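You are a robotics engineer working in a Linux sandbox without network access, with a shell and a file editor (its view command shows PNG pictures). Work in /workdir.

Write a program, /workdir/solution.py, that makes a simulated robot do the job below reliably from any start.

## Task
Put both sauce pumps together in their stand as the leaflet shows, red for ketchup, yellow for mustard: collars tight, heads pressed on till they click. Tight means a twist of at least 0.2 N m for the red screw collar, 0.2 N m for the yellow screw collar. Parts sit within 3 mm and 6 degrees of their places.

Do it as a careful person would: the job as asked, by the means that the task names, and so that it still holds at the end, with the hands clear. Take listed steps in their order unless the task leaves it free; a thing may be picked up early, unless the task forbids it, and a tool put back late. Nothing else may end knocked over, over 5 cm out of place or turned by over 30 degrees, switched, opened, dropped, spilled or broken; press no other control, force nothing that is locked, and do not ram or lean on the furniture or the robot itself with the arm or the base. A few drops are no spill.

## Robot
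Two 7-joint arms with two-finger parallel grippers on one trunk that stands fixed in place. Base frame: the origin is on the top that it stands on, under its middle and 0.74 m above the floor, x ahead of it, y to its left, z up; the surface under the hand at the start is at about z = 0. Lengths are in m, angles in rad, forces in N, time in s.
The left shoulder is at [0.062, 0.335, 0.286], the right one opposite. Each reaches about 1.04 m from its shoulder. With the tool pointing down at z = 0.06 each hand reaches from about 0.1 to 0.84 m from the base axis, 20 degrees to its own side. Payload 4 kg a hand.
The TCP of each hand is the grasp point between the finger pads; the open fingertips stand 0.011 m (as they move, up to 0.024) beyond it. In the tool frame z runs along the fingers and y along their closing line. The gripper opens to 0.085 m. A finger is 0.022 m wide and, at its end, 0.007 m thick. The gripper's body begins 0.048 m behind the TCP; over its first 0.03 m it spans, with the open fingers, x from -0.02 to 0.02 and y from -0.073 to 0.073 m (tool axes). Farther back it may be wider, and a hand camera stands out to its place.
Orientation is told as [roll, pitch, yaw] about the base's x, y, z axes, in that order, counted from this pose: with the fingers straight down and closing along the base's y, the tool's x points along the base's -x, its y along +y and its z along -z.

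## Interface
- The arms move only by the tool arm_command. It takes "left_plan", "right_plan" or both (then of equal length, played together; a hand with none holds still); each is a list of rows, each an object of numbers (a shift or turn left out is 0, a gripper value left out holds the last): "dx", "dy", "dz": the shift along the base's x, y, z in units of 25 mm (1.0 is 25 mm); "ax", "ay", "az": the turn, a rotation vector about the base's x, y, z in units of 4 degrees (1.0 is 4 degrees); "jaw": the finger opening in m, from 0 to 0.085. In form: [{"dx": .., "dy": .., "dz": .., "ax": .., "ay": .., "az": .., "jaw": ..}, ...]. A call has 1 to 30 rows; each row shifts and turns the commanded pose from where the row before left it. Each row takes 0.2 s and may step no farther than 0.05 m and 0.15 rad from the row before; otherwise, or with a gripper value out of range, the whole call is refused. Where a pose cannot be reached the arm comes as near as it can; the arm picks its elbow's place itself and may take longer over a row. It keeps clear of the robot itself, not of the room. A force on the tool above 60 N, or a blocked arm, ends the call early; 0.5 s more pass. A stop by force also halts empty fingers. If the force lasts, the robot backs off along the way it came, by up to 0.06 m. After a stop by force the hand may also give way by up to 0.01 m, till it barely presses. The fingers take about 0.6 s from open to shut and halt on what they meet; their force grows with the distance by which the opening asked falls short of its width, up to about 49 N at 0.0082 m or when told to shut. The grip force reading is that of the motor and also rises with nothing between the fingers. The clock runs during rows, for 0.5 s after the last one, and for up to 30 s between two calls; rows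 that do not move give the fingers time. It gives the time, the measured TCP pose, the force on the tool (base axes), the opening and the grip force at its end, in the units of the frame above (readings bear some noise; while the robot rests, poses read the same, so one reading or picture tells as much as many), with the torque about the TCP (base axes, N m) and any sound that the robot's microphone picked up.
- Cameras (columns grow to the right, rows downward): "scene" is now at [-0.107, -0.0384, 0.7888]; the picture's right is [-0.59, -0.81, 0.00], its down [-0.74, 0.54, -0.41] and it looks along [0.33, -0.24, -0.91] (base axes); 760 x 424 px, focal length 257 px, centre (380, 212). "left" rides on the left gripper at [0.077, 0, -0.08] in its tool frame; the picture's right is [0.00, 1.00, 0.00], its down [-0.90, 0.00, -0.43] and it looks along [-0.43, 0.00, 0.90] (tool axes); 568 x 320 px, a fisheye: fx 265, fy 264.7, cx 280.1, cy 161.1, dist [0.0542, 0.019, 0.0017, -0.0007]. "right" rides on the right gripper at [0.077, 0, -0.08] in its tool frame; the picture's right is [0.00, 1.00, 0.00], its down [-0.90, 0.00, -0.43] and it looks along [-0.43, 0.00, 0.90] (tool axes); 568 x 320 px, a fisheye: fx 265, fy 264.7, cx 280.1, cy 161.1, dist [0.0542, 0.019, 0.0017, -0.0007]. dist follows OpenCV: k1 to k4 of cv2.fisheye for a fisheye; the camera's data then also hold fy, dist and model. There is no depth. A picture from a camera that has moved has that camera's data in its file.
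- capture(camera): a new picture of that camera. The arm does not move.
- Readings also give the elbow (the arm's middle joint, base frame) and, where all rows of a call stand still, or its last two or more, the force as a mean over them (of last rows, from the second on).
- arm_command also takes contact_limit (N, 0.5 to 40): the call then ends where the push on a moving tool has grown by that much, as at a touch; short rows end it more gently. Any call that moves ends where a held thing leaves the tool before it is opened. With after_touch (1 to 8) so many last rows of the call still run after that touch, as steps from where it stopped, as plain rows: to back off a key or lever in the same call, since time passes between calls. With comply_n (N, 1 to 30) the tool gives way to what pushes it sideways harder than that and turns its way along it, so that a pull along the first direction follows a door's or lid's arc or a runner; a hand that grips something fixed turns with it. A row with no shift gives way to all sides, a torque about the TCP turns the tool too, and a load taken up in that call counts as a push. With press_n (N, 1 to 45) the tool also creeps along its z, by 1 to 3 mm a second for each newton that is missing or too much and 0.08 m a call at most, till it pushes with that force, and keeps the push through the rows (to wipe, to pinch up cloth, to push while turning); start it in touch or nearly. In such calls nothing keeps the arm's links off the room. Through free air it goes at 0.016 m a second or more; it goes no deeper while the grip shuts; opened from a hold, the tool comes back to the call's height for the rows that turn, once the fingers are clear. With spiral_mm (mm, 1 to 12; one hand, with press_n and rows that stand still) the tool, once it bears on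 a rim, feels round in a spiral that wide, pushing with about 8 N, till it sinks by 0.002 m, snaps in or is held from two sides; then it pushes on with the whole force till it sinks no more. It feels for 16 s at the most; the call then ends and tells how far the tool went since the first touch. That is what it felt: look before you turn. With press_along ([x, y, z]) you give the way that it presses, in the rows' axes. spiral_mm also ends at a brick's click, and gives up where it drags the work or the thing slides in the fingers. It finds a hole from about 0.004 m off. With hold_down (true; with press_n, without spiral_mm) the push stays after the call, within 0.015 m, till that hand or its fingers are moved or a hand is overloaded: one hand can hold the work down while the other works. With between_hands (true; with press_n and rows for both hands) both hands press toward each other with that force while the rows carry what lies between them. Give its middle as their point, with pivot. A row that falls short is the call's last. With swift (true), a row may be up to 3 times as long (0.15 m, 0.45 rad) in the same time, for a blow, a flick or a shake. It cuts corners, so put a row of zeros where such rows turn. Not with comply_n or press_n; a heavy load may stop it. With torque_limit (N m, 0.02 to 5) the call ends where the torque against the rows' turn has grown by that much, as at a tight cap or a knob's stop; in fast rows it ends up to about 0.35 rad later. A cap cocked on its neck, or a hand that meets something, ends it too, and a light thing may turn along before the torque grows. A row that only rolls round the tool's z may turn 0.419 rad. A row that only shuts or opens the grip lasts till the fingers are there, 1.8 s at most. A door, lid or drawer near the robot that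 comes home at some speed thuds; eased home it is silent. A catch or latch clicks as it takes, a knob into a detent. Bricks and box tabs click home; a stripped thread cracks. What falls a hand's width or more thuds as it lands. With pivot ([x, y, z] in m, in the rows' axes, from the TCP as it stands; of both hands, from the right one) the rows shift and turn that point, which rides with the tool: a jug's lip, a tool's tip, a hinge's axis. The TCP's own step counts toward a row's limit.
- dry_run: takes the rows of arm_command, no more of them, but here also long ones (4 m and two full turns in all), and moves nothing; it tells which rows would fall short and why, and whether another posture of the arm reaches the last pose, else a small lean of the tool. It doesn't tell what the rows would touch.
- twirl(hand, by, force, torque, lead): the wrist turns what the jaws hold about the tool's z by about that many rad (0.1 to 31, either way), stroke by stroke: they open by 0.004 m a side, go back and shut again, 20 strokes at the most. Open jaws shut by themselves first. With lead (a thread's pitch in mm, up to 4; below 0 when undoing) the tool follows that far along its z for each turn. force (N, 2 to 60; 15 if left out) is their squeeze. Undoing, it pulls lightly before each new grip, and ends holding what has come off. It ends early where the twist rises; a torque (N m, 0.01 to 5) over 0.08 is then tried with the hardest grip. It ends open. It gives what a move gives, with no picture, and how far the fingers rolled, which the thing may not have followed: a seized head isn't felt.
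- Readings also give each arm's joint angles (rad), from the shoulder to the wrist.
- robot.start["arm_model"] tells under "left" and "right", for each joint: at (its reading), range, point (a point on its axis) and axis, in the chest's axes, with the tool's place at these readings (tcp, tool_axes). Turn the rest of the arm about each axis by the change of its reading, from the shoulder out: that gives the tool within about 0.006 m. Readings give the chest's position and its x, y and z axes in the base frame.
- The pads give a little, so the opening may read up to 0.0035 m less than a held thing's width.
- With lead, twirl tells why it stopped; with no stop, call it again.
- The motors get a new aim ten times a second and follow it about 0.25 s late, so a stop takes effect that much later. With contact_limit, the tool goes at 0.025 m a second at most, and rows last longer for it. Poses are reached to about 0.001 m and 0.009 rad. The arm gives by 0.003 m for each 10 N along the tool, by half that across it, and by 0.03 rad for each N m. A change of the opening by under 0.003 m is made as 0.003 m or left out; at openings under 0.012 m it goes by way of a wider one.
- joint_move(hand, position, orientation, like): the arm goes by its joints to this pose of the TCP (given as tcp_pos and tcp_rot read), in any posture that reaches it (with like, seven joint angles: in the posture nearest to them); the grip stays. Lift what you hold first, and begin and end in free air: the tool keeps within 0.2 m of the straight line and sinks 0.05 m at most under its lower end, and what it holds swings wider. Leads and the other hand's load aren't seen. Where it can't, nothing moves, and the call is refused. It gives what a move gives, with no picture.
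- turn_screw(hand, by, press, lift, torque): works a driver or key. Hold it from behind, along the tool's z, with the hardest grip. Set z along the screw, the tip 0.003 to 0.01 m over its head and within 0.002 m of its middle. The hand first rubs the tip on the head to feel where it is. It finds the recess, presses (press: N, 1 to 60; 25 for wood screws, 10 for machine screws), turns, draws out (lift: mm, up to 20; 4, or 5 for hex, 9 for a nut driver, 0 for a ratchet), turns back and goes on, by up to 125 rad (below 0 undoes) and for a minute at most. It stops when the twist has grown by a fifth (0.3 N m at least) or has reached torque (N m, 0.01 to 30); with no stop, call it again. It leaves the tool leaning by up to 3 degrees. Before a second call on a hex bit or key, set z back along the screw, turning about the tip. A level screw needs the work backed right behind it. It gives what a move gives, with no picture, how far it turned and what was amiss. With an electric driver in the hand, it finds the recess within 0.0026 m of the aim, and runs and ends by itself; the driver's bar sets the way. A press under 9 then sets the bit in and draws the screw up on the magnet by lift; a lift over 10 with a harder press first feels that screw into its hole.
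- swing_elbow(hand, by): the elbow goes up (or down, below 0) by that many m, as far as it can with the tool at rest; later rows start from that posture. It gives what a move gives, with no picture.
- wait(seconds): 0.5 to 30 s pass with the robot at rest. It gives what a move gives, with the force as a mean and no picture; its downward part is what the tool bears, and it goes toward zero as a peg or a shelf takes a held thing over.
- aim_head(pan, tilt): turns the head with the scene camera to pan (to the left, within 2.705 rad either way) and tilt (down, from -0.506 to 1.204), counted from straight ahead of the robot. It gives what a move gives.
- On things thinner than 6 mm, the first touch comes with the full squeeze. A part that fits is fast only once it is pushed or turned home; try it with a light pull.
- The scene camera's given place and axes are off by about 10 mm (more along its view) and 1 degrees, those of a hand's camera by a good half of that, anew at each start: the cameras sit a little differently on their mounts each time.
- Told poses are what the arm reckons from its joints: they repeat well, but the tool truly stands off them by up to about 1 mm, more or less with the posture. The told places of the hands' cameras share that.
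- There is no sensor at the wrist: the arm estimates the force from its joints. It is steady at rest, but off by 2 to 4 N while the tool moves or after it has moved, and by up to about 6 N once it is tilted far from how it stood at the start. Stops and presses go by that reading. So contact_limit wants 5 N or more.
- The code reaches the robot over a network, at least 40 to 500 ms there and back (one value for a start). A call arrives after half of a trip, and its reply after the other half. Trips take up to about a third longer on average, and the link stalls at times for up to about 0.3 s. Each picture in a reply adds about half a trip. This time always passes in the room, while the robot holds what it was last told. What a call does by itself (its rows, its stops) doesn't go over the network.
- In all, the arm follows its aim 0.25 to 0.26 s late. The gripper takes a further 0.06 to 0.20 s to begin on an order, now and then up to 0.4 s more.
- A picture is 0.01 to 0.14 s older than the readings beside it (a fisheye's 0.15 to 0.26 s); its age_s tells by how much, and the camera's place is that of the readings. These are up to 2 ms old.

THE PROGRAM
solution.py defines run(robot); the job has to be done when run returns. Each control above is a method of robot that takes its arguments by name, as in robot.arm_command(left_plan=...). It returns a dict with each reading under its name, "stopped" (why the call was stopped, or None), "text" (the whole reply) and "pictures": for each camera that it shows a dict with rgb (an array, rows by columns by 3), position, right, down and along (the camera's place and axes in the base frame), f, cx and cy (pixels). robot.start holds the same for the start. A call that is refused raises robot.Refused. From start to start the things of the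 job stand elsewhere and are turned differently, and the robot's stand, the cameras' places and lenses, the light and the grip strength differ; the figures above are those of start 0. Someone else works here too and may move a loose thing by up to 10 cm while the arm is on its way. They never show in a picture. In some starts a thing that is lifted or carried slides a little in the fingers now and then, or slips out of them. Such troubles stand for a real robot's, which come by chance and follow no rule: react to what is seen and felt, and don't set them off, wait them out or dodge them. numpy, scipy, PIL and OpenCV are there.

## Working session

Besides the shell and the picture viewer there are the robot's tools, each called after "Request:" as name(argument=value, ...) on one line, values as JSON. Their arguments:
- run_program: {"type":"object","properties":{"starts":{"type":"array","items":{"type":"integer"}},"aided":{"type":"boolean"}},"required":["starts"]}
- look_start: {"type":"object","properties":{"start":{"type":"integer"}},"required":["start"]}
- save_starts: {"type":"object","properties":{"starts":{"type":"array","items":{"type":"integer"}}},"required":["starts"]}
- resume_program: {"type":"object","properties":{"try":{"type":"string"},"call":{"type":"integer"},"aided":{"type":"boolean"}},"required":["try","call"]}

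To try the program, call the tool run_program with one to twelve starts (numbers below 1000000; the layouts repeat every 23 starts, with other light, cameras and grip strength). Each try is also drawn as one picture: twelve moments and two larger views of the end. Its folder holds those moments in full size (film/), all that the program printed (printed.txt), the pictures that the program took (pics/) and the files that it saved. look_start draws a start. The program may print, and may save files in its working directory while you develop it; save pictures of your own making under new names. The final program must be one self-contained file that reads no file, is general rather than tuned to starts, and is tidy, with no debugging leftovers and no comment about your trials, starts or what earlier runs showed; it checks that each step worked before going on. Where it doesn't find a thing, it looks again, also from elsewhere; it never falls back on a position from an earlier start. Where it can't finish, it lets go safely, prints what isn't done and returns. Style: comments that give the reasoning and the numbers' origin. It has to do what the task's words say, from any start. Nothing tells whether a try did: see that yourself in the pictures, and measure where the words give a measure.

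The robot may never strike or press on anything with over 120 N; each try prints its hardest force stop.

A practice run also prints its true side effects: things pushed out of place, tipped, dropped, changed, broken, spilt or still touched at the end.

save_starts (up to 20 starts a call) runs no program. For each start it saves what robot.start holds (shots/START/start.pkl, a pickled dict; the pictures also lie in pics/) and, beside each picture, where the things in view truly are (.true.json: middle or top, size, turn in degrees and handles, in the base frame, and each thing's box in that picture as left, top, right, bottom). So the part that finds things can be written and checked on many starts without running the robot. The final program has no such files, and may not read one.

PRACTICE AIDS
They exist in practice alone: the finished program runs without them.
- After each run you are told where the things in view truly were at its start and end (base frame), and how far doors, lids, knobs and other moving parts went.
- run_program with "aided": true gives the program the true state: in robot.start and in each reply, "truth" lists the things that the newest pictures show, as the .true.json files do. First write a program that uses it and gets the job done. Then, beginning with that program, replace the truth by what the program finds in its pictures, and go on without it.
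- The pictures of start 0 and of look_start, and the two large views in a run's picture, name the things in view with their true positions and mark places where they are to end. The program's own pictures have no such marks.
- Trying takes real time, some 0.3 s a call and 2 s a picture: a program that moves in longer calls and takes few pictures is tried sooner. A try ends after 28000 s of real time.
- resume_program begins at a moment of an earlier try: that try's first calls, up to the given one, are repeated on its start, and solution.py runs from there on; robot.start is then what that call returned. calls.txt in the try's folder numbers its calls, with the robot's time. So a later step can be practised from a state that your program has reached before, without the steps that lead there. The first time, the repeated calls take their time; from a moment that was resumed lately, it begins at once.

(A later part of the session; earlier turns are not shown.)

```bash
cd /workdir && cat src/65_plan.py
```

```text
# ---------------------------------------------------------------- grips, places, and the choice among them

FINGER_ROOM = 0.0014  # the least room round a finger; the ball's tee leaves little more
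TAKING = ((0.020, 0), (0.009, 4))  # how much wider than a part the fingers come down, and what that costs
LETTING_GO = 0.009
HANDS_APART = 0.007  # the least room between the two grippers on one part
MEETING = (0.45, -0.05, 0.42), (0.7, 0.05, 0.45)  # the corners of the space where they meet, clear above all things
WAITING = 0.16  # how far back along itself a tool is clear of the other arm's bulk
DRAGGING = 0.07  # the widest opening with which both fingertips stay on a jar's side, whichever way they are turned
WOBBLE = 0.01  # a dragged jar turns with the fingertips only while it slides too, so it is led in circles of this radius
BLOCKER_COST = 100  # costs are about seconds, and clearing a thing away takes a minute and has its risks


class Grip:
    """The tool's pose in a part's frame, and the width between the pads. A `proven` one holds the part already."""

    def __init__(self, tool, width, cost=0.0, proven=False):
        self.tool, self.width, self.cost, self.proven = tool, width, cost, proven


def side_grips(kind, width, band, heights, headings=(0,), spots=(0,), cost=0, upended=False):
    """The ways to close the pads on the band of a part between two heights; in mm and degrees.

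    The tool leans about its closing line; `heights` are those of the pads' lowest corner, `spots` lie along y.
    """
    part = Thing(kind, Pose(kind.height * EZ, TOOL_DOWN) if upended else Pose())
    line = np.outer(np.arange(band[0] + 0.5, band[1]), EZ)
    links = gripper(width * MM)[gripper(width * MM)[:, 2] < fingertip(width * MM) - 0.055]  # they mustn't touch first
    for lean, (k, height), beyond in itertools.product(range(-90, 91, 15), enumerate(heights), (7, 4, 0, -3)):
        tips = Pose((-np.sign(lean) * beyond, 0, height + 11 * abs(np.sin(lean * DEG))), turn(lean * DEG * EY) @ TOOL_DOWN)
        across, _, behind = tips.local(line).T
        touch = ((np.abs(across) < 9) & (behind < -2) & (behind > -35)).sum()  # a pad is 22 by 37 mm
        if touch < min(len(line), 3) or beyond and not lean:
            continue
        price = cost + 1.5 * k + 0.12 * abs(lean) + 0.0018 * lean ** 2 + 0.05 * abs(beyond)
        price += 6 * max(1 - touch / min(len(line), 12), 0)
        tcp = Pose(tips.p * MM - fingertip(width * MM) * tips.axis, tips.R)
        for heading, spot in itertools.product(headings, spots):
            tool = Pose.flat(0, spot * MM, 0, heading * DEG) @ tcp
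            opened, shut = (placed(balls, tool) for balls in (gripper((width + 6) * MM), links))
            if clearance(opened, [part], -1) > FINGER_ROOM and clearance(shut, [part], -1) > 0.004:
                yield Grip(part.pose.inverse() @ tool, width * MM, price + 0.1 * abs(spot))


@functools.cache
def grips(kind):
    """All grips on a kind of part, the best first. The widths are what the fingers read."""
    ways = {JAR: [dict(width=58, band=(60, 100), heights=(70, 82), headings=(90,), spots=(0, -25, 25)),
                  dict(width=2.5, band=(80, 100), heights=(85,), spots=(-53.8, 53.8), cost=12),  # by an end wall
                  dict(width=58, band=(60, 100), heights=(76,), headings=(90,), upended=True)],
            LID: [dict(width=35.6, band=(10, 25), heights=(12,), headings=range(0, 180, 15)),
                  dict(width=58, band=(15, 19), heights=(10,), headings=(90,), spots=(0, -25, 25), upended=True)],
            BARREL: [dict(width=33.5, band=(110, 113), heights=(104, 98))],
            BALL: [dict(width=12, band=(3, 9), heights=(1, 2))],
            SPRING: [dict(width=17.6, band=(0, 40), heights=(28, 22))],
            PLUNGER: [dict(width=10.5, band=(11, 66), heights=(45, 35, 28, 13)),
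                      dict(width=10.5, band=(0, 55), heights=(30, 22), upended=True)],
            COLLAR: [dict(width=44.5, band=(0, 18), heights=(5, 9)),
                     dict(width=18.5, band=(18, 24), heights=(19.3,), cost=12),  # by its boss, in a bay
                     dict(width=44.5, band=(6, 24), heights=(12,), upended=True)],
            HEAD: [dict(width=35.5, band=(25, 30), heights=(12, 18), headings=range(0, 360, 15)),
                   dict(width=27.8, band=(0, 14), heights=(-10,), headings=(0, 180)),  # below its spout, when it lies
                   dict(width=27.8, band=(5, 30), heights=(18,), headings=range(0, 360, 30), upended=True)]}
    return sorted((grip for way in ways[kind] for grip in side_grips(kind, **way)), key=lambda grip: grip.cost)


def equivalents(pose, kind):
    """The poses in which a thing of this kind looks the same. A round one that lies has its y level in the first."""
    n, first = (kind.symmetry, 0) if kind.symmetry else (18, np.arctan2(pose.R[2, 1], pose.R[2, 0]))
    poses = [pose @ Pose(R=turn((first + 2 * np.pi * k / n) * EZ)) for k in range(n)]
    if kind is SPRING and pose.tilt > 45 * DEG:  # its ends are alike
        poses += [pose @ Pose(kind.height * EZ, TOOL_DOWN) for pose in poses]
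    return poses


def takeovers(part, tool, width):
    """The grips with which a second hand can take a part over from this tool, and then stand it on its foot.

    Yields each with the second tool's pose relative to the first.
    """
    def swept(pose, width):
        balls = np.vstack([gripper(width), gripper(width + TAKING[0][0])])
        return np.vstack([placed(balls, pose.shifted(-back * pose.axis)) for back in (0, 0.02, 0.05)])

    first = swept(tool, width)
    for grip in (grip for grip in grips(part.kind) if grip.cost < 8 and grip.tool.axis[2] < -0.8):
        for other in (pose @ grip.tool for pose in equivalents(part.pose, part.kind)):
            second = swept(other, grip.width)
            if (cdist(first[:, :3], second[:, :3]) - first[:, 3:] - second[:, 3]).min() > HANDS_APART:
                yield grip, tool.inverse() @ other


class Place:
    """Where a part goes: upright, `depth` below a point of its host, the mouth. In mm and degrees.

    A part's `skirt` passes the mouth before anything can touch. The part may be let go up to `drop` above its place,
    by a tool that leans by up to `lean`. A push fit is pressed home with `push`, in N. With `rest`, it lies down.
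    """

    def __init__(self, host, mouth, depth, skirt=0, drop=0, lean=90, push=0, yaw=None, rest=Pose()):
        self.host, self.mouth, self.depth, self.skirt = host, np.multiply(mouth, MM), depth * MM, skirt * MM
        self.drop, self.lean, self.push, self.yaw, self.rest = drop * MM, lean * DEG, push, yaw, rest

    @property
    def pose(self):
        upright = Pose.flat(*self.host.pose.p, self.host.pose.yaw)
        return Pose.flat(*upright(self.mouth) - (self.depth + self.skirt) * EZ,
                         upright.yaw if self.yaw is None else self.yaw) @ self.rest

    @property
    def aside(self):
        """How far the mouth of a leaning host lies beside the place."""
        return (self.host.pose(self.mouth) - (self.pose @ self.rest.inverse()).p) * [1, 1, 0]

    def pose_near(self, pose, kind):
        """Of the equivalent poses in this place, the one that is least turned from a given one."""
        twist = (self.pose.inverse() @ pose).yaw
        if kind.symmetry:
            twist = round(twist * kind.symmetry / (2 * np.pi)) * 2 * np.pi / kind.symmetry
        return self.pose @ Pose(R=turn(twist * EZ))


class Visit:
    """A way straight down to a tool pose and up again, to take a part or to leave it."""

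    def __init__(self, part, grip, tool, opening, cost, place=None, drop=0.0):
        self.part, self.grip, self.tool, self.opening = part, grip, tool, opening
        self.cost, self.place, self.drop = cost, place, drop
        self.hand = self.top = self.posture = None
        self.blockers, self.seconds = [], 0.0
        # A finger gets into the mouth of a lying jar only along itself, from this far off.
        self.entry = -0.04 * tool.axis * (part.kind is JAR and grip.width < 0.01 and part.pose.lies)


class Planner:
    """Chooses hand and grip for one part. `loose` things may be cleared out of the way; all others stay."""

    def __init__(self, cell, part, loose, imagined=()):
        self.cell, self.part = cell, part
        self.loose = [thing for thing in loose if thing is not part]
        self.fixed = [thing for thing in [*cell.things, *imagined] if thing is not part and thing not in loose]
        self.trunk = [MAST, *(hand.base for hand in cell.hands)]
        self.robot = {hand: [MAST, hand.other.base, hand.other.bulk(hand.other.parking())] for hand in cell.hands}

    def _crowding(self, tools, part, grip, opening):
        """For each tool pose, what it costs to have the fingers there, open and shut; infinite if they can't be."""
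        p, R = np.array([tool.p for tool in tools]), np.array([tool.R for tool in tools])
        opened, shut = (carried(gripper(gap), p, R) for gap in (opening, grip.width))
        both = np.hstack([opened, shut])
        fixed = np.minimum(clearance(both, self.fixed, 0, 0.01), clearance(opened, [] if grip.proven else [part], 0, 0.01))
        arm = carried(np.vstack([gripper(opening), WRIST]), p, R)
        fixed = np.minimum(fixed, clearance(arm, self.trunk, -1, 0.012) - 0.007)
        loose = clearance(both, self.loose, -1, 0.012)
        beside = clearance(both, [thing for thing in self.fixed if thing.kind in (STAND, LEAFLET)], -1, 0.008)
        cost = 600 * (0.012 - loose.clip(0)) + 600 * (0.008 - beside) + BLOCKER_COST * (loose < 0.003)
        return np.where(fixed > FINGER_ROOM, cost + self.cell.waver(len(tools)), np.inf)

    def _usable(self, pose, grip, lean):
        tools = [turned @ grip.tool for turned in equivalents(pose, self.part.kind)]
        return [tool for tool in tools if -tool.axis[2] > np.cos(lean + 5 * DEG)
                and any(hand.arm.spans(tool) for hand in self.cell.hands)]

    def takings(self, grip):
        """The ways to take the part with a grip, as far as the gripper alone decides."""
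        tools, visits = self._usable(self.part.pose, grip, 75 * DEG), []
        for margin, price in TAKING if tools else ():
            opening = min(grip.width + margin, OPEN)
            visits += [Visit(self.part, grip, tool, opening, cost + price + 20 * (1 + tool.axis[2]))
                       for tool, cost in zip(tools, self._crowding(tools, self.part, grip, opening)) if cost < np.inf]
        return visits

    def leavings(self, grip, places):
        """Likewise to leave it, from the least height at which the fingers have room."""
        visits, opening = [], grip.width + LETTING_GO
        for place in places:
            tools, part = self._usable(place.pose, grip, place.lean), self.part.at(place.pose)
            for drop in np.arange(0, place.drop + MM / 2, MM) if tools else ():
                raised = [tool.shifted(drop * EZ) for tool in tools]
                if place.drop and self._crowding(raised[:1], part, grip, opening)[0] == np.inf:
                    continue
                visits += [Visit(part, grip, tool, opening, cost, place, drop)
                           for tool, cost in zip(raised, self._crowding(raised, part, grip, opening)) if cost < np.inf]
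                break
        return visits

    def _complete(self, hand, visit, posture):
        """The visit with the arm's way up from this posture, and what stands in that way; None if there is none."""
        grip, tool = visit.grip, visit.tool
        load = self.part.at(grip.tool.inverse()).balls
        fingers = np.vstack([gripper(visit.opening), gripper(grip.width)])
        rises = np.arange(0, 0.3, 0.01)
        p, R = tool.p + visit.entry + np.outer(rises, EZ), np.tile(tool.R, (len(rises), 1, 1))
        everything = carried(np.vstack([gripper(OPEN), fingers, load]), p, R)
        free = clearance(everything, self.fixed + self.loose, -1, 0.03) > TRAVEL_ROOM + 0.002
        free &= clearance(carried(fingers, p, R), [visit.part], 0, 0.03) > TRAVEL_ROOM
        free &= rises > (visit.place.depth - visit.drop + 0.025 if visit.place else 0)
        for floor, price in ((self.cell.floor, 0), (0.06, 15)):  # at full stretch the arm can't go straight up so far
            high = free & (clearance(everything, [], floor) > TRAVEL_ROOM + 0.002)
            n = high.argmax() + 1
            path = hand.arm.follow(posture, [Pose(p[n - 1], tool.R)]) if high.any() else None
            if path is not None:
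                break
        else:
            return None
        to_robot = hand.room(path, fingers, self.robot[hand], -1).min()
        if to_robot < 0.008:
            return None
        column = carried(fingers, p[:n], R[:n])
        beside_part = clearance(column[:, :len(fingers) // 2], [] if grip.proven else [visit.part]).min()
        if min(clearance(column, self.fixed).min(), beside_part) < FINGER_ROOM:
            return None
        links = hand.arm.link_balls(path)[:, 3:]
        if clearance(links, self.fixed).min() < 0.01:
            return None
        swept = np.hstack([column, carried(load, p[:n], R[:n])])[0 if visit.place else 1:]
        done = copy.copy(visit)
        done.hand, done.top, done.posture = hand, Pose(p[n - 1], tool.R), path[-1]
        done.blockers = [thing for thing in self.loose if min(clearance(links, [thing], -1).min() - 0.007,
                                                              clearance(column, [thing], -1).min(),
                                                              clearance(swept, [thing], -1).min() + 0.002) < 0.003]
        done.cost = visit.cost % BLOCKER_COST + BLOCKER_COST * len(done.blockers)
        done.cost += price + 300 * max(0.04 - to_robot, 0)
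        return done

    def best_visit(self, hand, visits, near, limit=np.inf):
        """The visit that is best for a hand that comes from the posture `near`."""
        visits = sorted((visit for visit in visits if visit.cost < limit and hand.arm.spans(visit.tool)),
                        key=lambda visit: visit.cost)[:36]
        found = hand.arm.postures([visit.tool for visit in visits], near, 8)
        options = [(visit.cost + seconds, seconds, visit, q) for visit, some in zip(visits, found) for seconds, q in some]
        best = None
        for total, seconds, visit, q in sorted(options, key=lambda option: option[0])[:25]:
            if best and total >= best.cost + best.seconds:
                break
            done = self._complete(hand, visit, q)
            if done and (not best or done.cost + seconds < best.cost + best.seconds):
                best, done.seconds = done, seconds
        return best

    def can_take(self):
        return any(self.best_visit(hand, takings, hand.joints)
                   for grip in grips(self.part.kind) for takings in [self.takings(grip)] for hand in self.cell.hands)

    def transfer(self, places):
        """The best pair of visits that takes the part to one of the places; None if there is none."""
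        options = [(grip.cost + min(visit.cost for visit in takings), grip, takings)
                   for grip in grips(self.part.kind)
                   if any(-grip.tool.axis[2] > np.cos(place.lean + DEG) for place in places)
                   for takings in [self.takings(grip)] if takings]
        best, best_total, limit = None, np.inf, np.inf
        for cost, grip, takings in sorted(options, key=lambda option: option[0]):
            if cost > limit:
                break
            leavings = self.leavings(grip, places)
            if cost + min((visit.cost for visit in leavings), default=np.inf) >= limit:
                continue
            for hand in self.cell.hands:
                take = self.best_visit(hand, takings, hand.joints, limit - grip.cost)
                leave = take and self.best_visit(hand, leavings, take.posture, limit - grip.cost - take.cost)
                if leave:
                    cost = grip.cost + take.cost + leave.cost
                    total = cost + 0.5 * (take.seconds + leave.seconds + 8 * (not hand.other.parked))
                    if total < best_total:
                        best, best_total, limit = (take, leave), total, min(limit, cost + 2)
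        return best

    def _slid(self, shift, angle=0.0):
        """The motion over the counter that turns the part about its middle, and shifts it."""
        return Pose().turned(angle * EZ, self.part.middle).shifted(shift)

    def _slides(self, on_counter):
        """The shifts, each followed by a turn, for which a lying part has room: (shift, angle, what is in the way)."""
        things = [*self.trunk, *self.fixed, *self.loose]
        now, flat, found = self.part.balls[None], settled(self.part, []).balls, []
        leeway = {thing: min(clearance(now, [thing], -1)[0] - 0.001, 0.004) for thing in things}  # it may touch some

        def struck(balls, motions, room=None):
            swept = np.array([placed(balls, motion) for motion in motions])
            return {thing for thing in things if clearance(swept, [thing], -1).min() < (room or leeway[thing])}

        ways = turn(np.outer(np.arange(0, 360, 30) * DEG, EZ)) @ EX
        for shift in filter(on_counter, [0 * EX, *(far * way for far in (0.03, 0.06, 0.1, 0.16) for way in ways)]):
            along = struck(now[0], map(self._slid, np.linspace(0, shift, 12))) | struck(flat, [self._slid(shift)], 0.004)
            found += [(shift, 0, along)] * bool(shift.any())
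            for way in (-DEG, DEG):
                swept = along
                for angle in range(30, 181, 30):
                    turns = [self._slid(shift, way * (angle - back)) for back in (0, 10, 20)]
                    swept = swept | struck(flat, turns, WOBBLE + 0.004)
                    found.append((shift, way * angle, swept))
        return sorted((slide for slide in found if slide[2] <= set(self.loose)),
                      key=lambda slide: 150 * np.linalg.norm(slide[0]) + 15 * abs(slide[1]) + BLOCKER_COST * len(slide[2]))

    def drag(self, on_counter):
        """How to drag a jar that lies on its broad side toward where a hand can take it, by pressing on its top.

        Returns a visit to its top and the tool's way from there; None if there is none.
        """
        up = self.part.pose.R[:, 0] * np.sign(self.part.pose.R[2, 0])
        top, visits = Pose(self.part.middle + (JAR.solids[0].a + 0.006) * up, turn_onto(EZ, up)), []
        for lean, heading in itertools.product((0, 20, -20, 40, -40, 55, -55, 70), range(0, 360, 30)):
            tips = top @ Pose(R=turn(heading * DEG * EZ) @ turn(lean * DEG * EY) @ TOOL_DOWN)
            tool = tips @ Pose((0.011 * np.sign(lean), 0, -fingertip(DRAGGING)))  # on the tips' lower corners
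            grip = Grip(self.part.pose.inverse() @ tool, DRAGGING)
            visit = Visit(self.part, grip, tool, DRAGGING, self._crowding([tool], self.part, grip, DRAGGING)[0])
            visits += filter(None, (self.best_visit(hand, [visit], hand.joints) for hand in self.cell.hands))
            if len(visits) > 30:
                break
        visits.sort(key=lambda visit: visit.cost + 0.5 * visit.seconds + 10 * visit.tool.axis[2])
        there, flat = copy.copy(self), settled(self.part, [])
        for shift, angle, blockers in self._slides(on_counter) if visits else ():
            there.part = flat.at(self._slid(shift, angle) @ flat.pose)
            for most in (30, 15) if there.can_take() else ():  # rows of 2 degrees; a wider turn takes several drags
                motions = [self._slid(step) for step in np.linspace(0, shift, int(np.linalg.norm(shift) / 0.008) + 1)]
                motions += [self._slid(shift + WOBBLE * turn(36 * k * DEG * EZ) @ EX, np.sign(angle) * 2 * k * DEG)
                            for k in range(1, min(round(abs(angle) / DEG / 2), most) + 1)]
                for visit in visits:
                    hand, way = visit.hand, [motion @ visit.tool for motion in motions]
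                    ends = [way[-1].shifted(visit.top.p - visit.tool.p)]
                    path = hand.arm.follow(visit.posture, way[::2] + ends) if all(map(hand.arm.spans, way)) else None
                    obstacles = [*self.robot[hand], *self.fixed, *(set(self.loose) - {*blockers, *visit.blockers})]
                    if path is not None and hand.room(path, gripper(DRAGGING), obstacles, 0).min() > 0.012:
                        visit.blockers += blockers
                        return visit, way
        return None

    def first_half(self):
        """The best visit that takes the part so that the other hand can take it over; None if there is none."""
        visits = [visit for grip in grips(self.part.kind) for takings in [self.takings(grip)]
                  for visit in sorted(takings, key=lambda visit: visit.cost)[:4]]
        for visit in sorted(visits, key=lambda visit: visit.cost + 0.3 * visit.grip.cost):
            takes = [take for hand in self.cell.hands if (take := self.best_visit(hand, [visit], hand.joints))]
            if takes and any(takeovers(self.part, visit.tool, visit.grip.width)):
                return min(takes, key=lambda take: take.cost + take.seconds)
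        return None

    def meeting(self, giver):
        """How the other hand takes the load over: its grip, its pose relative to the giver, and the two postures."""
        taker, side = giver.other, np.sign(giver.arm.shoulder[1])

        def faces(pose, way):
            return way * pose.axis[1] > 0.5 and pose.axis[2] < 0.1 and pose.axis[0] > -0.2

        def drawn_back(hand, q):
            return hand.arm.follow(q, [hand.arm.pose(q) @ Pose(-WAITING * EZ)])

        for grip, offset in itertools.islice(takeovers(self.part.at(giver.pose @ giver.hold), giver.pose, giver.gap), 6):
            turns = Rotation.from_quat(self.cell.rng.normal(size=(3000, 4))).as_matrix()
            poses = [Pose(self.cell.rng.uniform(*MEETING), R) for R in turns]
            poses = [pose for pose in poses if faces(pose, -side) and faces(pose @ offset, side)][:50]
            found = zip(giver.arm.postures(poses, giver.joints, 6),
                        taker.arm.postures([pose @ offset for pose in poses], taker.joints, 6))
            pairs = sorted(((a[0], b[0]) for a, b in found if a and b), key=lambda pair: pair[0][0] + pair[1][0])
            for (_, q), (_, q_taker) in pairs:
                leaving, coming = drawn_back(giver, q), drawn_back(taker, q_taker)
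                if leaving is not None and coming is not None and all(
                        hand.room(path[-1:], gripper(OPEN), [MAST, hand.other.bulk(other)])[0] > TRAVEL_ROOM
                        for hand, path, other in ((giver, leaving, q_taker), (taker, coming, q))):
                    return grip, offset, q, coming[-1]
        raise Trouble(f"the hands can't meet to pass the {self.part}")
```

```bash
cd /workdir && cat src/70_counter.py
```

```text
# ---------------------------------------------------------------- keeping track of what is on the counter

REACH = np.array([(-0.1, -0.8), (1.2, 0.8)])  # the corners of what the two arms can reach
TRAVEL_HEIGHT = 0.125  # over the tallest loose part: a barrel that stands on a board
MOUNT_SPREAD = np.r_[5 * MM, 5 * MM, 10 * MM, [0.6 * DEG] * 3]  # how far a hand camera sits off its told pose
FOUND, FAINT = 0.3, 0.15  # the share of its edges that bears a thing out, and the share that is worth a closer look
# More is asked where other things pass for it: a straight edge for a long white part, a collar for a head, and from
# afar any glitter for a spring.
SURE = 0.43
# The survey's pictures, from 0.43 m up: (heading from the shoulder toward the other arm, distance, slant).
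SWEEP = ((-24, 0.72, 15), (3, 0.8, 20), (27, 0.82, 20), (50, 0.68, 15), (70, 0.42, 12),
         (40, 0.36, 3), (5, 0.36, 3), (-35, 0.36, 3))
# Large things are looked for first, so that their edges aren't taken for small ones.
SEARCH_ORDER = (("leaflet",), ("stand", "board", "jar", "lid"), ("head", "barrel"), ("collar", "plunger"),
                ("spring", "ball"))


class Counter:
    """Finds the things. Each is either in cell.things, in a hand, or in `lost` with its last pose as a hint."""

    def __init__(self, cell):
        self.cell, self.sweeps = cell, 0
        self.lost = [Thing(LEAFLET), Thing(STAND)]
        for sauce in SAUCES:
            self.lost += [Thing(BOARDS[0], None, "blue"), Thing(JAR), Thing(BARREL), Thing(BALL),
                          Thing(SPRING, None, "wire"), *(Thing(kind, None, sauce) for kind in (LID, PLUNGER, COLLAR, HEAD))]
        self.hinted = []  # the lost things that have not yet been looked for round their hints
        self.mirages = []  # (kind, point) where a closer look showed nothing
        self.hull = None  # the area between the points on which things stood at first
        self.touched = set()  # what the fingers have closed on, or tried to

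    def others(self, *things):
        return [thing for thing in self.cell.things if thing not in things]

    def lose(self, thing):
        self.cell.things = self.others(thing)
        self.lost.append(thing)
        self.hinted.append(thing)

    # ---- taking pictures

    def sweep(self):
        """Pictures of the whole counter from both hands; each sweep from a little elsewhere."""
        views, shift = [], (0, 11, -9, 5)[self.sweeps % 4]
        self.sweeps += 1
        for hand in self.cell.hands:
            hand.other.park()
            for heading, distance, lean in SWEEP:
                heading = -np.sign(hand.arm.shoulder[1]) * (heading + shift) * DEG
                target = hand.arm.shoulder * [1, 1, 0] + turn(heading * EZ) @ EX * distance
                changes = np.array(list(itertools.product((0, 10, -10), (0, -20, 20))))
                poses = [camera_pose(target, slant(heading, angle), 0.43 / np.cos(angle), roll)
                         for angle, roll in (changes + (lean, 0)) * DEG]
                with contextlib.suppress(Trouble):  # the pictures overlap, so one may be left out
                    hand.travel(*hand.best_of(poses, np.abs(changes) @ (0.6, 0.25)))
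                    views.append(hand.look())
        return views

    def look_round(self, hand, point, count, distance=0.26, slants=(35, 20), seen=(), subject=()):
        """Pictures of a point from directions well apart, till there are `count` with those already seen."""
        hand.other.park()
        views, hiding = list(seen), [thing for thing in self.others(*subject) if thing.distance(point) > 0.005]
        directions = [(slant(heading * DEG, lean * DEG), 2 * k)
                      for k, lean in enumerate(slants) for heading in range(0, 360, 30)]
        directions = [(direction, cost + 50 * any(thing.crossed(point, point - distance * direction) > 0
                                                  for thing in [MAST, *hiding])) for direction, cost in directions]
        for _ in range(count + 3):
            if len(views) >= count:
                break
            options = []
            for direction, cost in directions:
                nearest = min((np.arccos(direction @ unit(point - view.pose.p) - 1e-9) for view in views), default=1)
                if nearest > 0.5 * slants[0] * DEG:
                    poses = [camera_pose(point, direction, distance, roll * DEG) for roll in range(0, 360, 60)]
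                    options += [(pose, cost + 4 * pose.axis[2] - 12 * min(nearest, 0.75)) for pose in poses]
            with contextlib.suppress(Trouble):
                hand.travel(*hand.best_of([pose for pose, _ in options], [cost for _, cost in options]))
                views.append(hand.look())
        return views

    # ---- finding

    def calibrate(self, views):
        """A first correction of both hand cameras, from the things that their colours give away."""
        cameras = [hand.camera for hand in self.cell.hands]
        for camera in cameras:
            balance(camera, views)
        for view in views:
            view.develop()
        leaflet = Chart(views, *REACH, [MAST], 0.006).guesses(Thing(LEAFLET), Pose(), 1)
        chart = Chart(views, *REACH, [MAST, *leaflet], 0.006)
        marks = chart.guesses(Thing(Kind("plate", BOARDS[0].solids[:1], 2), None, "blue"), Pose(), 2)
        marks += [guess for sauce in SAUCES for guess in chart.guesses(Thing(LID, None, sauce), Pose(), 1)]
        self.refine(marks, spread(10, 0.1, 0.1, 8), views, leaflet, (12, 8, 6, 4, 3, 2), MOUNT_SPREAD)

    def refine(self, things, slack, views, others, reaches, mount_slack):
        fit([([thing], slack) for thing in things], views, others, reaches,
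            {hand.camera: mount_slack for hand in self.cell.hands})
        for view in views:
            view.develop()

    def gather(self, views, low, high, follow_up=True):
        """Look for the lost things in these views of a patch of the counter. Faint signs of them become hints."""
        for names in SEARCH_ORDER:
            wanted = [thing for thing in self.lost if thing.kind.name in names]
            chart = wanted and Chart(views, low, high, [MAST, *self.cell.things])
            for name in sorted({str(thing) for thing in wanted}, key=lambda name: (names.index(name.split()[-1]), name)):
                alike, known = [thing for thing in wanted if str(thing) == name], [MAST, *self.cell.things]
                # A steel ball mirrors the board, so it hardly shows; but it is kept on the board's tee.
                likely = tees(known) if name == "ball" and not set(alike) <= self.touched else ()
                found = [(share, seen) for share, seen in identify(chart, alike[0], known, len(alike) + 1, likely)
                         if not any(kind is seen.kind and np.linalg.norm(seen.middle - point) < 0.015 and share < 0.5
                                    for kind, point in self.mirages)]
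                for share, seen in found[:len(alike)]:
                    thing = min(alike, key=lambda thing: np.linalg.norm(thing.middle - seen.middle))
                    alike.remove(thing)
                    doubtful = seen.kind in (JAR, BARREL, HEAD) or seen.kind is SPRING and follow_up
                    if share >= (SURE if doubtful else FOUND):
                        thing.kind, thing.pose = seen.kind, seen.pose
                        self.lost.remove(thing)
                        self.cell.things.append(thing)
                    elif share >= FAINT and follow_up:
                        thing.pose = seen.pose
                        self.hinted.append(thing)

    def survey(self):
        """Find all things, and with them how the cameras truly sit. Returns the stand."""
        for hand in self.cell.hands:
            hand.glide(hand.aim.shifted(max(BLIND_HEIGHT + 0.05 - hand.pose.p[2], 0) * EZ))
        views = self.sweep()
        self.calibrate(views)
        self.gather(views, *REACH)
        if any(thing.kind.radius > 0.05 for thing in self.lost):  # only with these known can the hands go lower
            self.gather(self.sweep(), *REACH)
        stand = next((thing for thing in self.cell.things if thing.kind is STAND), None)
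        if stand is None:
            raise Trouble("the stand was not found")
        self.cell.floor = TRAVEL_HEIGHT
        # Near pictures with the tool turned all ways tell a camera's shift from its tilt.
        for hand in self.cell.hands[::-1]:
            views += self.look_round(hand, stand.middle, 4, 0.27, subject=[stand])
        flat = [thing for thing in self.cell.things if thing.kind in (STAND, *BOARDS, JAR, LID) and thing.pose.tilt < DEG]
        self.refine(flat, spread(3, 0.1, 0.1, 2), views, self.others(*flat), (4, 3, 2, 1.5, 1.5), MOUNT_SPREAD / 2)
        for thing in self.others(*flat):
            if thing.kind is not LEAFLET:
                thing.pose = measure(thing, views, self.others(thing), (3, 2, 1.5))[0].pose
        self.search_nearby()
        self.hull = Delaunay(np.vstack([thing.skin[thing.skin[:, 2] < 0.02, :2] for thing in self.cell.things]))
        return stand

    def search_nearby(self):
        """Look round the places where things were lost; someone moves a thing by 0.1 m at most."""
        while self.hinted:
            thing, views = self.hinted[-1], []
            point = thing.middle * [1, 1, 0] + 0.02 * EZ
            for hand in sorted(self.cell.hands, key=lambda hand: hand.remoteness(point)):
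                if thing in self.lost:
                    views += self.look_round(hand, point, 4, 0.33, (25, 38, 10))
                    self.gather(views, point - 0.3, point + 0.3, follow_up=False)
            if thing in self.lost:
                self.mirages.append((thing.kind, thing.middle))
            self.hinted.pop()

    def search_everywhere(self):
        self.gather(self.sweep(), *REACH)
        self.search_nearby()

    # ---- checking

    def review(self, thing, views):
        """Refit a loose thing to new pictures. Returns False if they speak against its being there."""
        fitted, share, n = measure(thing, views, self.others(thing))
        before, n_before = support(thing, views, self.others(thing))
        if share >= max(FOUND, before - 0.1) and n >= 12:
            if thing.kind is SPRING:  # the ends of a coil are slanted, so one picture misplaces it by up to 3 mm
                return np.linalg.norm(fitted.middle - thing.middle) < 0.0045
            thing.pose = fitted.pose
        return max(share, before) >= FOUND or n_before < 12

    def strays(self, things, view):
        """Those of the things that a picture should show clearly, and doesn't."""
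        scores = [(thing, *support(thing, [view], self.others(thing))) for thing in things]
        return [thing for thing, share, n in scores if n >= 30 and share < 0.2 and not self.review(thing, [view])]

    def is_safe(self, point, shift):
        """Whether a shift keeps a point away from the counter's edges: between things, or else toward them."""
        goal = (point + shift)[:2]
        before, after = cdist([point[:2], goal], self.hull.points).mean(1)
        return self.hull.find_simplex(goal) >= 0 or after <= before

    def free_spots(self, part, near, hand):
        """Clear places on the counter that suit a hand, the best first. Between things there is sure to be counter."""
        points = np.mgrid[0.1:0.9:0.02, -0.6:0.6:0.02, 0:1].reshape(3, -1).T
        points = points[np.all([self.hull.find_simplex((points + 0.03 * way)[:, :2]) >= 0 for way in (EX, EY, -EX, -EY)], 0)]
        room = np.min([thing.distance(points + z * EZ) for thing in [MAST, *self.others(part)] for z in (0.005, 0.05, 0.1)], 0)
        room -= part.kind.radius if part.kind is BARREL else np.linalg.norm((part.kind.skin - part.kind.middle)[:, :2], axis=1).max()
        stretch = np.abs(np.linalg.norm((points - hand.arm.shoulder)[:, :2], axis=1) - 0.48)
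        cost = np.linalg.norm(points - near, axis=1) + 4 * (stretch - 0.15).clip(0) - 6 * room.clip(None, 0.055)
        spots = []
        for point in points[np.argsort(cost)][room[np.argsort(cost)] > 0.005]:
            if len(spots) < 3 and all(np.linalg.norm(point - other) > 0.07 for other in [part.middle * [1, 1, 0], *spots]):
                spots.append(point)
        return spots
```

```bash
cd /workdir && sed -n 1,310p src/80_job.py
```

```text
# ---------------------------------------------------------------- the job

# The leaflet's steps, in its order: each part with its host, the height of the host's mouth, and what else a Place
# takes. The pushes stay well under the 40 N that the fingers hold along their pads.
STEPS = {JAR: (STAND, 60.3, dict(depth=54.3, lean=45)),
         LID: (JAR, 100, dict(depth=6, lean=30, push=20)),
         BARREL: (LID, 25, dict(depth=111, drop=20)),
         BALL: (BARREL, 113, dict(depth=60, drop=68, lean=60)),
         SPRING: (BARREL, 113, dict(depth=58, drop=46)),
         PLUNGER: (BARREL, 113, dict(depth=18, push=22)),
         COLLAR: (PLUNGER, 66, dict(depth=38, skirt=18, lean=30)),
         HEAD: (PLUNGER, 66, dict(depth=12, lean=15, push=27))}
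TOUCH = 7  # N: a moving arm's force reading is off by up to 4
RUB = 16  # N: more than a piston or a head rubs with, and too little to tip it in the fingers if it bears on a rim
DRAG = 12  # N: far above a jar's weight even if the reading is 6 too high, as it may be with a leaning tool
PITCH = 3  # mm; a collar goes down two turns
TWIST = 0.35  # N m: the 0.2 asked for, and room for the error of a torque that is reckoned from the joints
GRIPPED = np.r_[0.8 * MM, 0.8 * MM, 0.3 * MM, 0.6 * DEG, 0.7 * DEG, 2 * DEG]  # how far a part sits off, in tool axes
SLID = np.r_[5 * MM, 0.8 * MM, 6 * MM, 1 * DEG, 4 * DEG, 8 * DEG]
OVER_PUMPS = 0.21  # a finished pump is 0.193 m high
ATTEMPTS = 8


def entered(off, place):
    """Whether a part that is so far off its place has at least passed the mouth."""
    return np.hypot(*off.p[:2]) < 0.006 and off.p[2] < place.depth - 0.003 and off.tilt < 12 * DEG


def seated(off):
    """Whether it sits in its place: one that doesn't stands high, aslant or far aside."""
    return np.hypot(*off.p[:2]) < 0.004 and off.p[2] < 0.0025 and off.tilt < 5 * DEG


class Job:
    def __init__(self, robot):
        self.cell = Cell(robot)
        self.counter = Counter(self.cell)
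        self.stand = None
        self.pumps = {sauce: {} for sauce in SAUCES}  # the parts that are in place, by kind
        self.finished = {sauce: [] for sauce in SAUCES}  # the kinds whose steps are done
        self.doubted = {}  # where things were when a picture failed to show them, during this step

    @property
    def built(self):
        return [self.stand, *(part for pump in self.pumps.values() for part in pump.values())]

    @property
    def loose(self):
        return [thing for thing in self.counter.others(*self.built) if thing.kind in STEPS]

    def place_of(self, kind, sauce):
        host, height, fitting = STEPS[kind]
        if kind is JAR:
            return Place(self.stand, (BAY_X[sauce], 0, height), **fitting)
        return Place(self.pumps[sauce][host], (0, 0, height), **fitting, yaw=self.stand.pose.yaw if kind is HEAD else None)

    def places_aside(self, part, drop=0):
        """Places to put a part down. A ball would roll and a barrel topple, so they go to the boards or lie down."""
        places, rest = [], part.kind.rests[part.kind is BARREL]
        if part.kind in (BARREL, BALL):
            spot, depth = (SOCKET, 30) if part.kind is BARREL else (TEE, 0)
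            places = [Place(board, mouth, depth) for board, mouth in on_boards(spot, self.cell.things)]
            places = [place for place in places if overlap(part.at(place.pose), self.loose) < -0.003]
        if part.kind is BALL or places and not part.pose.lies:
            return places
        hands = [hand for hand in self.cell.hands if hand.load is part] or self.cell.hands
        spots = {tuple(spot) for hand in hands for spot in self.counter.free_spots(part, self.stand.pose.p, hand)}
        yaws = np.arange(0, 360 / max(part.kind.symmetry, 1), 45) if part.kind.symmetry or rest.lies else [0]
        return places + [Place(Thing(part.kind, Pose.flat(*spot, yaw * DEG)), (0, 0, 0), 0, drop=drop, rest=rest)
                         for spot in sorted(spots) for yaw in yaws]

    # ---- taking a part

    def watch(self, part, view):
        """Make sure that the part is where it was, and that nothing near it has been moved."""
        near = [thing for thing in self.counter.others(part, *self.built)
                if thing.kind is not LEAFLET and np.linalg.norm(thing.middle - part.middle) < 0.2]
        strays = self.counter.strays(near, view) + ([] if self.counter.review(part, [view]) else [part])
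        # What has been looked for and found again in the same place just doesn't show from here.
        strays = [thing for thing in strays
                  if thing not in self.doubted or np.linalg.norm(self.doubted[thing] - thing.middle) > 0.004]
        for thing in strays:
            self.doubted[thing] = thing.middle
            self.counter.lose(thing)
        if strays:
            raise Trouble(f"the {' and the '.join(map(str, strays))} is not where it was")

    def come_down(self, visit, look):
        """Bring the open fingers round a part. `look` refits the part to a picture, at each of three heights."""
        hand, part = visit.hand, visit.part
        hand.other.park()
        hand.jaw(OPEN)
        hand.travel(visit.posture, visit.top)
        planned, relative = part.at(part.pose), part.pose.inverse() @ visit.tool
        top = visit.top.p[2] - visit.tool.p[2]
        # The fingers stay wide open, out of the picture, till they near the part's top or anything else.
        over = part.skin[:, 2].max() + 0.015 - visit.tool.p[2] - (gripper(OPEN) @ np.r_[visit.tool.R[2], -1]).min()
        narrowing = np.vstack([gripper(gap) for gap in np.linspace(OPEN, visit.opening, 4)])
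        while over < top and clearance(placed(narrowing, visit.tool.shifted(over * EZ)), self.cell.things) < 0.012:
            over += 0.005

        def tool(rise):
            look(part, hand.look())
            if np.linalg.norm(part.middle - planned.middle) > 0.005 or part.pose.apart(planned.pose)[1] > 8 * DEG:
                raise Trouble(f"the {part} lies otherwise than it seemed from afar")
            return (part.pose @ relative).shifted(rise * EZ + (rise > 0) * visit.entry * [1, 1, 0])

        if over < top - 0.025:
            hand.glide(tool(over))
        hand.glide(tool(min(over, top)), jaw=visit.opening)
        for offset in [visit.entry] * bool(visit.entry.any()) + [0]:
            goal = (part.pose @ relative).shifted(offset)
            if not hand.glide(goal, 0.025, contact_limit=8) and hand.pose.apart(goal)[0] > 0.002:
                raise Trouble(f"the fingers met something on their way to the {part}")
        hand.settle(tool(0))

    def take(self, visit):
        hand, part = visit.hand, visit.part
        part.pose = visit.tool @ visit.grip.tool.inverse()  # of its equivalent poses, the one that the grip means
        self.come_down(visit, self.watch)
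        hand.jaw(0)
        self.counter.touched.add(part)
        if abs(hand.gap - visit.grip.width) > 0.003:
            hand.jaw(max(visit.opening, hand.gap + LETTING_GO))
            self.counter.lose(part)
            raise Trouble(f"the fingers did not close on the {part} as they should")
        self.cell.things.remove(part)
        hold = hand.pose.inverse() @ part.pose
        centred = -(hold @ visit.grip.tool).p[1] * EY  # the fingers have pushed it to their middle
        hand.load, hand.hold, hand.width = part, hold.shifted(centred), hand.gap
        hand.glide(hand.aim.shifted(0.02 * EZ), 0.04)
        hand.glide(hand.aim.shifted((visit.top.p[2] - hand.aim.p[2]) * EZ))
        self.review_load(hand, hand.look())

    def review_load(self, hand, view):
        """Fit the part in the fingers; unless it is clearly seen to have slid, it is taken to sit firm."""
        tool, part = hand.pose, hand.load
        if part.kind in (BALL, SPRING):  # between the pads too little of them shows
            return
        pads, held = tool @ Pose((fingertip(hand.gap) - 0.008) * EZ), tool @ hand.hold

        def fitted(pose, slack, reaches, handicap):
            thing = part.at(pose)
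            fit([([thing], slack, pads)], [view], self.cell.things, reaches)
            share, n = support(thing, [view], self.cell.things, 0.0015)  # so near, a camera's own error shows
            return share * n / (n + 10) - handicap * (1 + 25 / (n + 1)), thing.pose

        def slid(swing, slide):
            """A looser fit always finds more edges, so it has to win by a margin."""
            start = held.turned(swing * DEG * tool.R[:, 1], pads.p).shifted(-slide * MM * EZ)
            return fitted(start, SLID, (12, 8, 5, 3, 2, 1.5), 0.1)

        options = [(0.2, held), fitted(held, GRIPPED, (6, 4, 2.5, 1.5, 1.5), 0)]
        if options[-1][0] < 0.8:
            options += [slid(swing, slide) for slide in (0, 6) for swing in (0, -8, 8)]
        if max(option[0] for option in options) < 0.5:
            options += [slid(swing, 0) for swing in (-26, -17, 17, 26)]
        hand.hold = tool.inverse() @ max(options, key=lambda option: option[0])[1]

    # ---- leaving a part

    def sight(self, host, views, *parts):
        """Copies of a host and of what is built with it, moved as one body to where these pictures show them.

        Working relative to these, the errors of arm and camera drop out. The `parts` may hide some of them.
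        """
        body = [thing for thing in self.built if thing not in parts] if host in self.built else [host]
        copies = {thing: thing.at(thing.pose) for thing in body}
        if host in self.cell.things:
            others = [*parts, *self.counter.others(*parts, *body)]
            fit([(list(copies.values()), spread(1.2, 0.4, 0.1, 0.3))], views, others, (5, 3, 2, 1.5))
        return copies

    def sight_host(self, host, views, *parts):
        """Where the host is in these pictures. It has some play in its own seat, and a plunger may lean."""
        copies = self.sight(host, views, *parts)
        if host in self.cell.things:
            others = [*parts, *(copies.get(thing, thing) for thing in self.counter.others(host, *parts))]
            play = spread(0.6, 0.1, 1 if host.kind is PLUNGER else 0.1, 0.4)
            fit([([copies[host]], play, Pose(copies[host].pose.p))], views, others, (4, 2.5, 1.5, 1.5))
        return copies[host]

    def leave(self, visit):
        """Carry the part to its place, put it in and let go."""
        hand, place, part = visit.hand, visit.place, visit.hand.load
        hand.travel(visit.posture, visit.top)
        seen, mouth = copy.copy(place), max(place.depth, visit.drop)

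        def tool(rise):
            pose = seen.pose_near(visit.tool @ hand.hold, part.kind)
            return pose.shifted(rise * EZ + (rise > 0) * seen.aside) @ hand.hold.inverse()

        for attempt in range(4):
            for rise in (0.025, 0.008)[attempt > 0:]:
                hand.glide(tool(mouth + rise))
                view = hand.look()
                self.review_load(hand, view)
                seen.host = self.sight_host(place.host, [view], part.at(hand.pose @ hand.hold))
            # A part that is let fall is let go at the height where the fingers have room, however it sits in them.
            goal = tool(0).shifted((visit.tool.p[2] - tool(0).p[2]) * EZ) if visit.drop else tool(0)
            if place.host.kind in (STAND, JAR) and place.depth:
                went_in = self.tip_in(hand, goal, place)
            else:
                hand.settle(tool(mouth + 0.005))
                went_in = self.lower(hand, goal, seen, visit.drop, spiral=4 + 1.5 * attempt)
            if went_in:
                break
        else:
            raise Trouble(f"the {part} does not go into its place")
        hand.load, part.pose = None, place.pose_near(hand.pose @ hand.hold, part.kind)
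        self.cell.things.append(part)
        hand.jaw(visit.opening)
        self.rise(hand, visit)

    def lower(self, hand, goal, place, drop, spiral):
        """Down to the goal, and slowest at the mouth, since a stop acts 0.25 s late. Returns whether the part is in."""
        aim = goal.shifted(-(0 if drop else MM) * EZ)
        inside = aim.shifted(max(place.depth - drop - 0.003, 0) * EZ + place.aside)
        if hand.glide(inside, 0.004, contact_limit=TOUCH) and inside.p[2] > aim.p[2]:
            hand.glide(aim, 0.01, contact_limit=TOUCH)

        def caught():
            """A loose part has to be home by now; a push fit only has to be past the mouth."""
            return hand.pose.p[2] - goal.p[2] > (place.depth - 0.0035 if place.push else 0.0025)

        if not place.depth:  # a part that hangs askew touches the counter early, and then settles by itself
            return hand.pose.p[2] - goal.p[2] < 0.012
        if place.push and caught():
            hand.push(RUB)
        for _ in range(0 if hand.load.kind is BALL else 2):  # a collar meets two rims
            height = hand.pose.p[2]
            if caught():
                hand.push(RUB if place.push else TOUCH + 3, spiral_mm=spiral)
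                hand.line_up(goal.p, 0.0012)  # the spiral drags the part aside within its play
            if height - hand.pose.p[2] < 0.002:
                break
        if caught():
            return False
        if place.push:
            hand.push(place.push)
            hand.line_up(goal.p)
        return True

    def tip_in(self, hand, goal, place):
        """A jar has 1.2 mm of play in its bay, a lid 0.5 mm on its jar, and both swing in the fingers on a rim.

        So one corner goes in first, well clear of the walls, and these then guide it. Returns whether it is in.
        """
        part, foot = goal @ hand.hold, hand.load.kind.solids[0]
        side, end = np.copysign(1, (hand.arm.shoulder - part.p) @ part.R[:, :2])  # the tool tips toward its shoulder
        corner = part((side * foot.a, end * foot.b, place.depth))

        def tool(across, along, down, roll, pitch):
            """Shifted toward the corner's two walls, in mm, and tipped about that corner, in degrees."""
            tipped = goal.shifted(place.depth * EZ).turned(part.R @ [-end * pitch, side * roll, 0] * DEG, corner)
            return tipped.shifted(part.R @ [side * across, end * along, -down] * MM)

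        hand.settle(tool(-3, -3, -5, 6, 3))  # the other corners are then 6 mm higher
        stages = [(-3, 2, 3.5, 6, 3), (-3, 1.5, 4, 6, 0), (2, 1.5, 4, 6, 0), (1.5, 1.5, 4.5, 0, 0),
                  (0.5, 0.5, min(place.depth / MM, 12), 0, 0)]
        way = [(tool(-3, -3, 3.5, 6, 3), 0.004, TOUCH), *((tool(*stage), 0.01, RUB) for stage in stages),
               (goal, 0.025, RUB)]
        for pose, speed, limit in way:
            if not hand.glide(pose, speed, contact_limit=limit):
                break
        if not place.push:
            return hand.pose.p[2] - goal.p[2] < place.depth / 2  # from there it slides home by its own weight
        if hand.pose.apart(goal)[1] > 2 * DEG:
            return False
        hand.push(place.push)
        return hand.pose.p[2] - goal.p[2] < 0.001  # with one rib on the rim, a lid's middle is 3 mm high

    def rise(self, hand, visit):
        hand.glide(hand.aim.shifted(0.015 * EZ), 0.03)
        hand.glide(hand.aim.shifted(max(visit.top.p[2] - hand.aim.p[2], 0) * EZ))

    def inspect(self, hand, part, place, count=2):
        """Look at a part from several sides. Returns its pose relative to its place; None if it isn't seen there."""
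        hand.jaw(OPEN)
        views = self.counter.look_round(hand, part.pose(part.kind.height * EZ), count, 0.2, (45, 30), [hand.look()])
        copies = self.sight(place.host, views, part)
        error = copies[place.host].pose @ place.host.pose.inverse()
        others = [copies.get(thing, thing) for thing in self.counter.others(part)]
        play = spread(0.8 if part.kind is PLUNGER else 1.5, 3, 3, 4)  # a piston stays in its bore, however it leans
        starts = [Pose()]
        if part.kind is LID:  # it may rest on the jar's rim with one of its ribs
            starts += [Pose(0.003 * EZ, turn(way * lean * DEG)) for lean in (3.3 * EX, 7 * EY) for way in (-1, 1)]
        options = [part.at(error @ part.pose @ start) for start in starts]
        for option in options:
            fit([([option], play, Pose(option.pose.p))], views, others, (8, 5, 3, 2, 1.5))
        shares = [support(option, views, others)[0] - 0.02 * (k > 0) for k, option in enumerate(options)]
        return (error @ place.pose).inverse() @ options[np.argmax(shares)].pose if max(shares) >= FOUND else None

    def check_bore(self, hand, part, barrel):
        """Make sure that a ball or a spring is in its barrel; in doubt, with the other camera too."""
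        for eye in (hand, hand.other):
            eye.jaw(OPEN)
            for view in self.counter.look_round(eye, barrel.pose(BARREL.height * EZ), 1, 0.16, (0.1, 3)):
                if shows_in_bore(part.kind, self.sight_host(barrel, [view]), view):
                    return
        self.counter.lose(part)
        raise Trouble(f"the {part} is not in the barrel")

    # ---- the steps

    def move(self, part, places, depth=0):
        """Bring a part to one of the places, or a step nearer to that. Returns the last visit if it got there."""
        planner = Planner(self.cell, part, self.loose)
```

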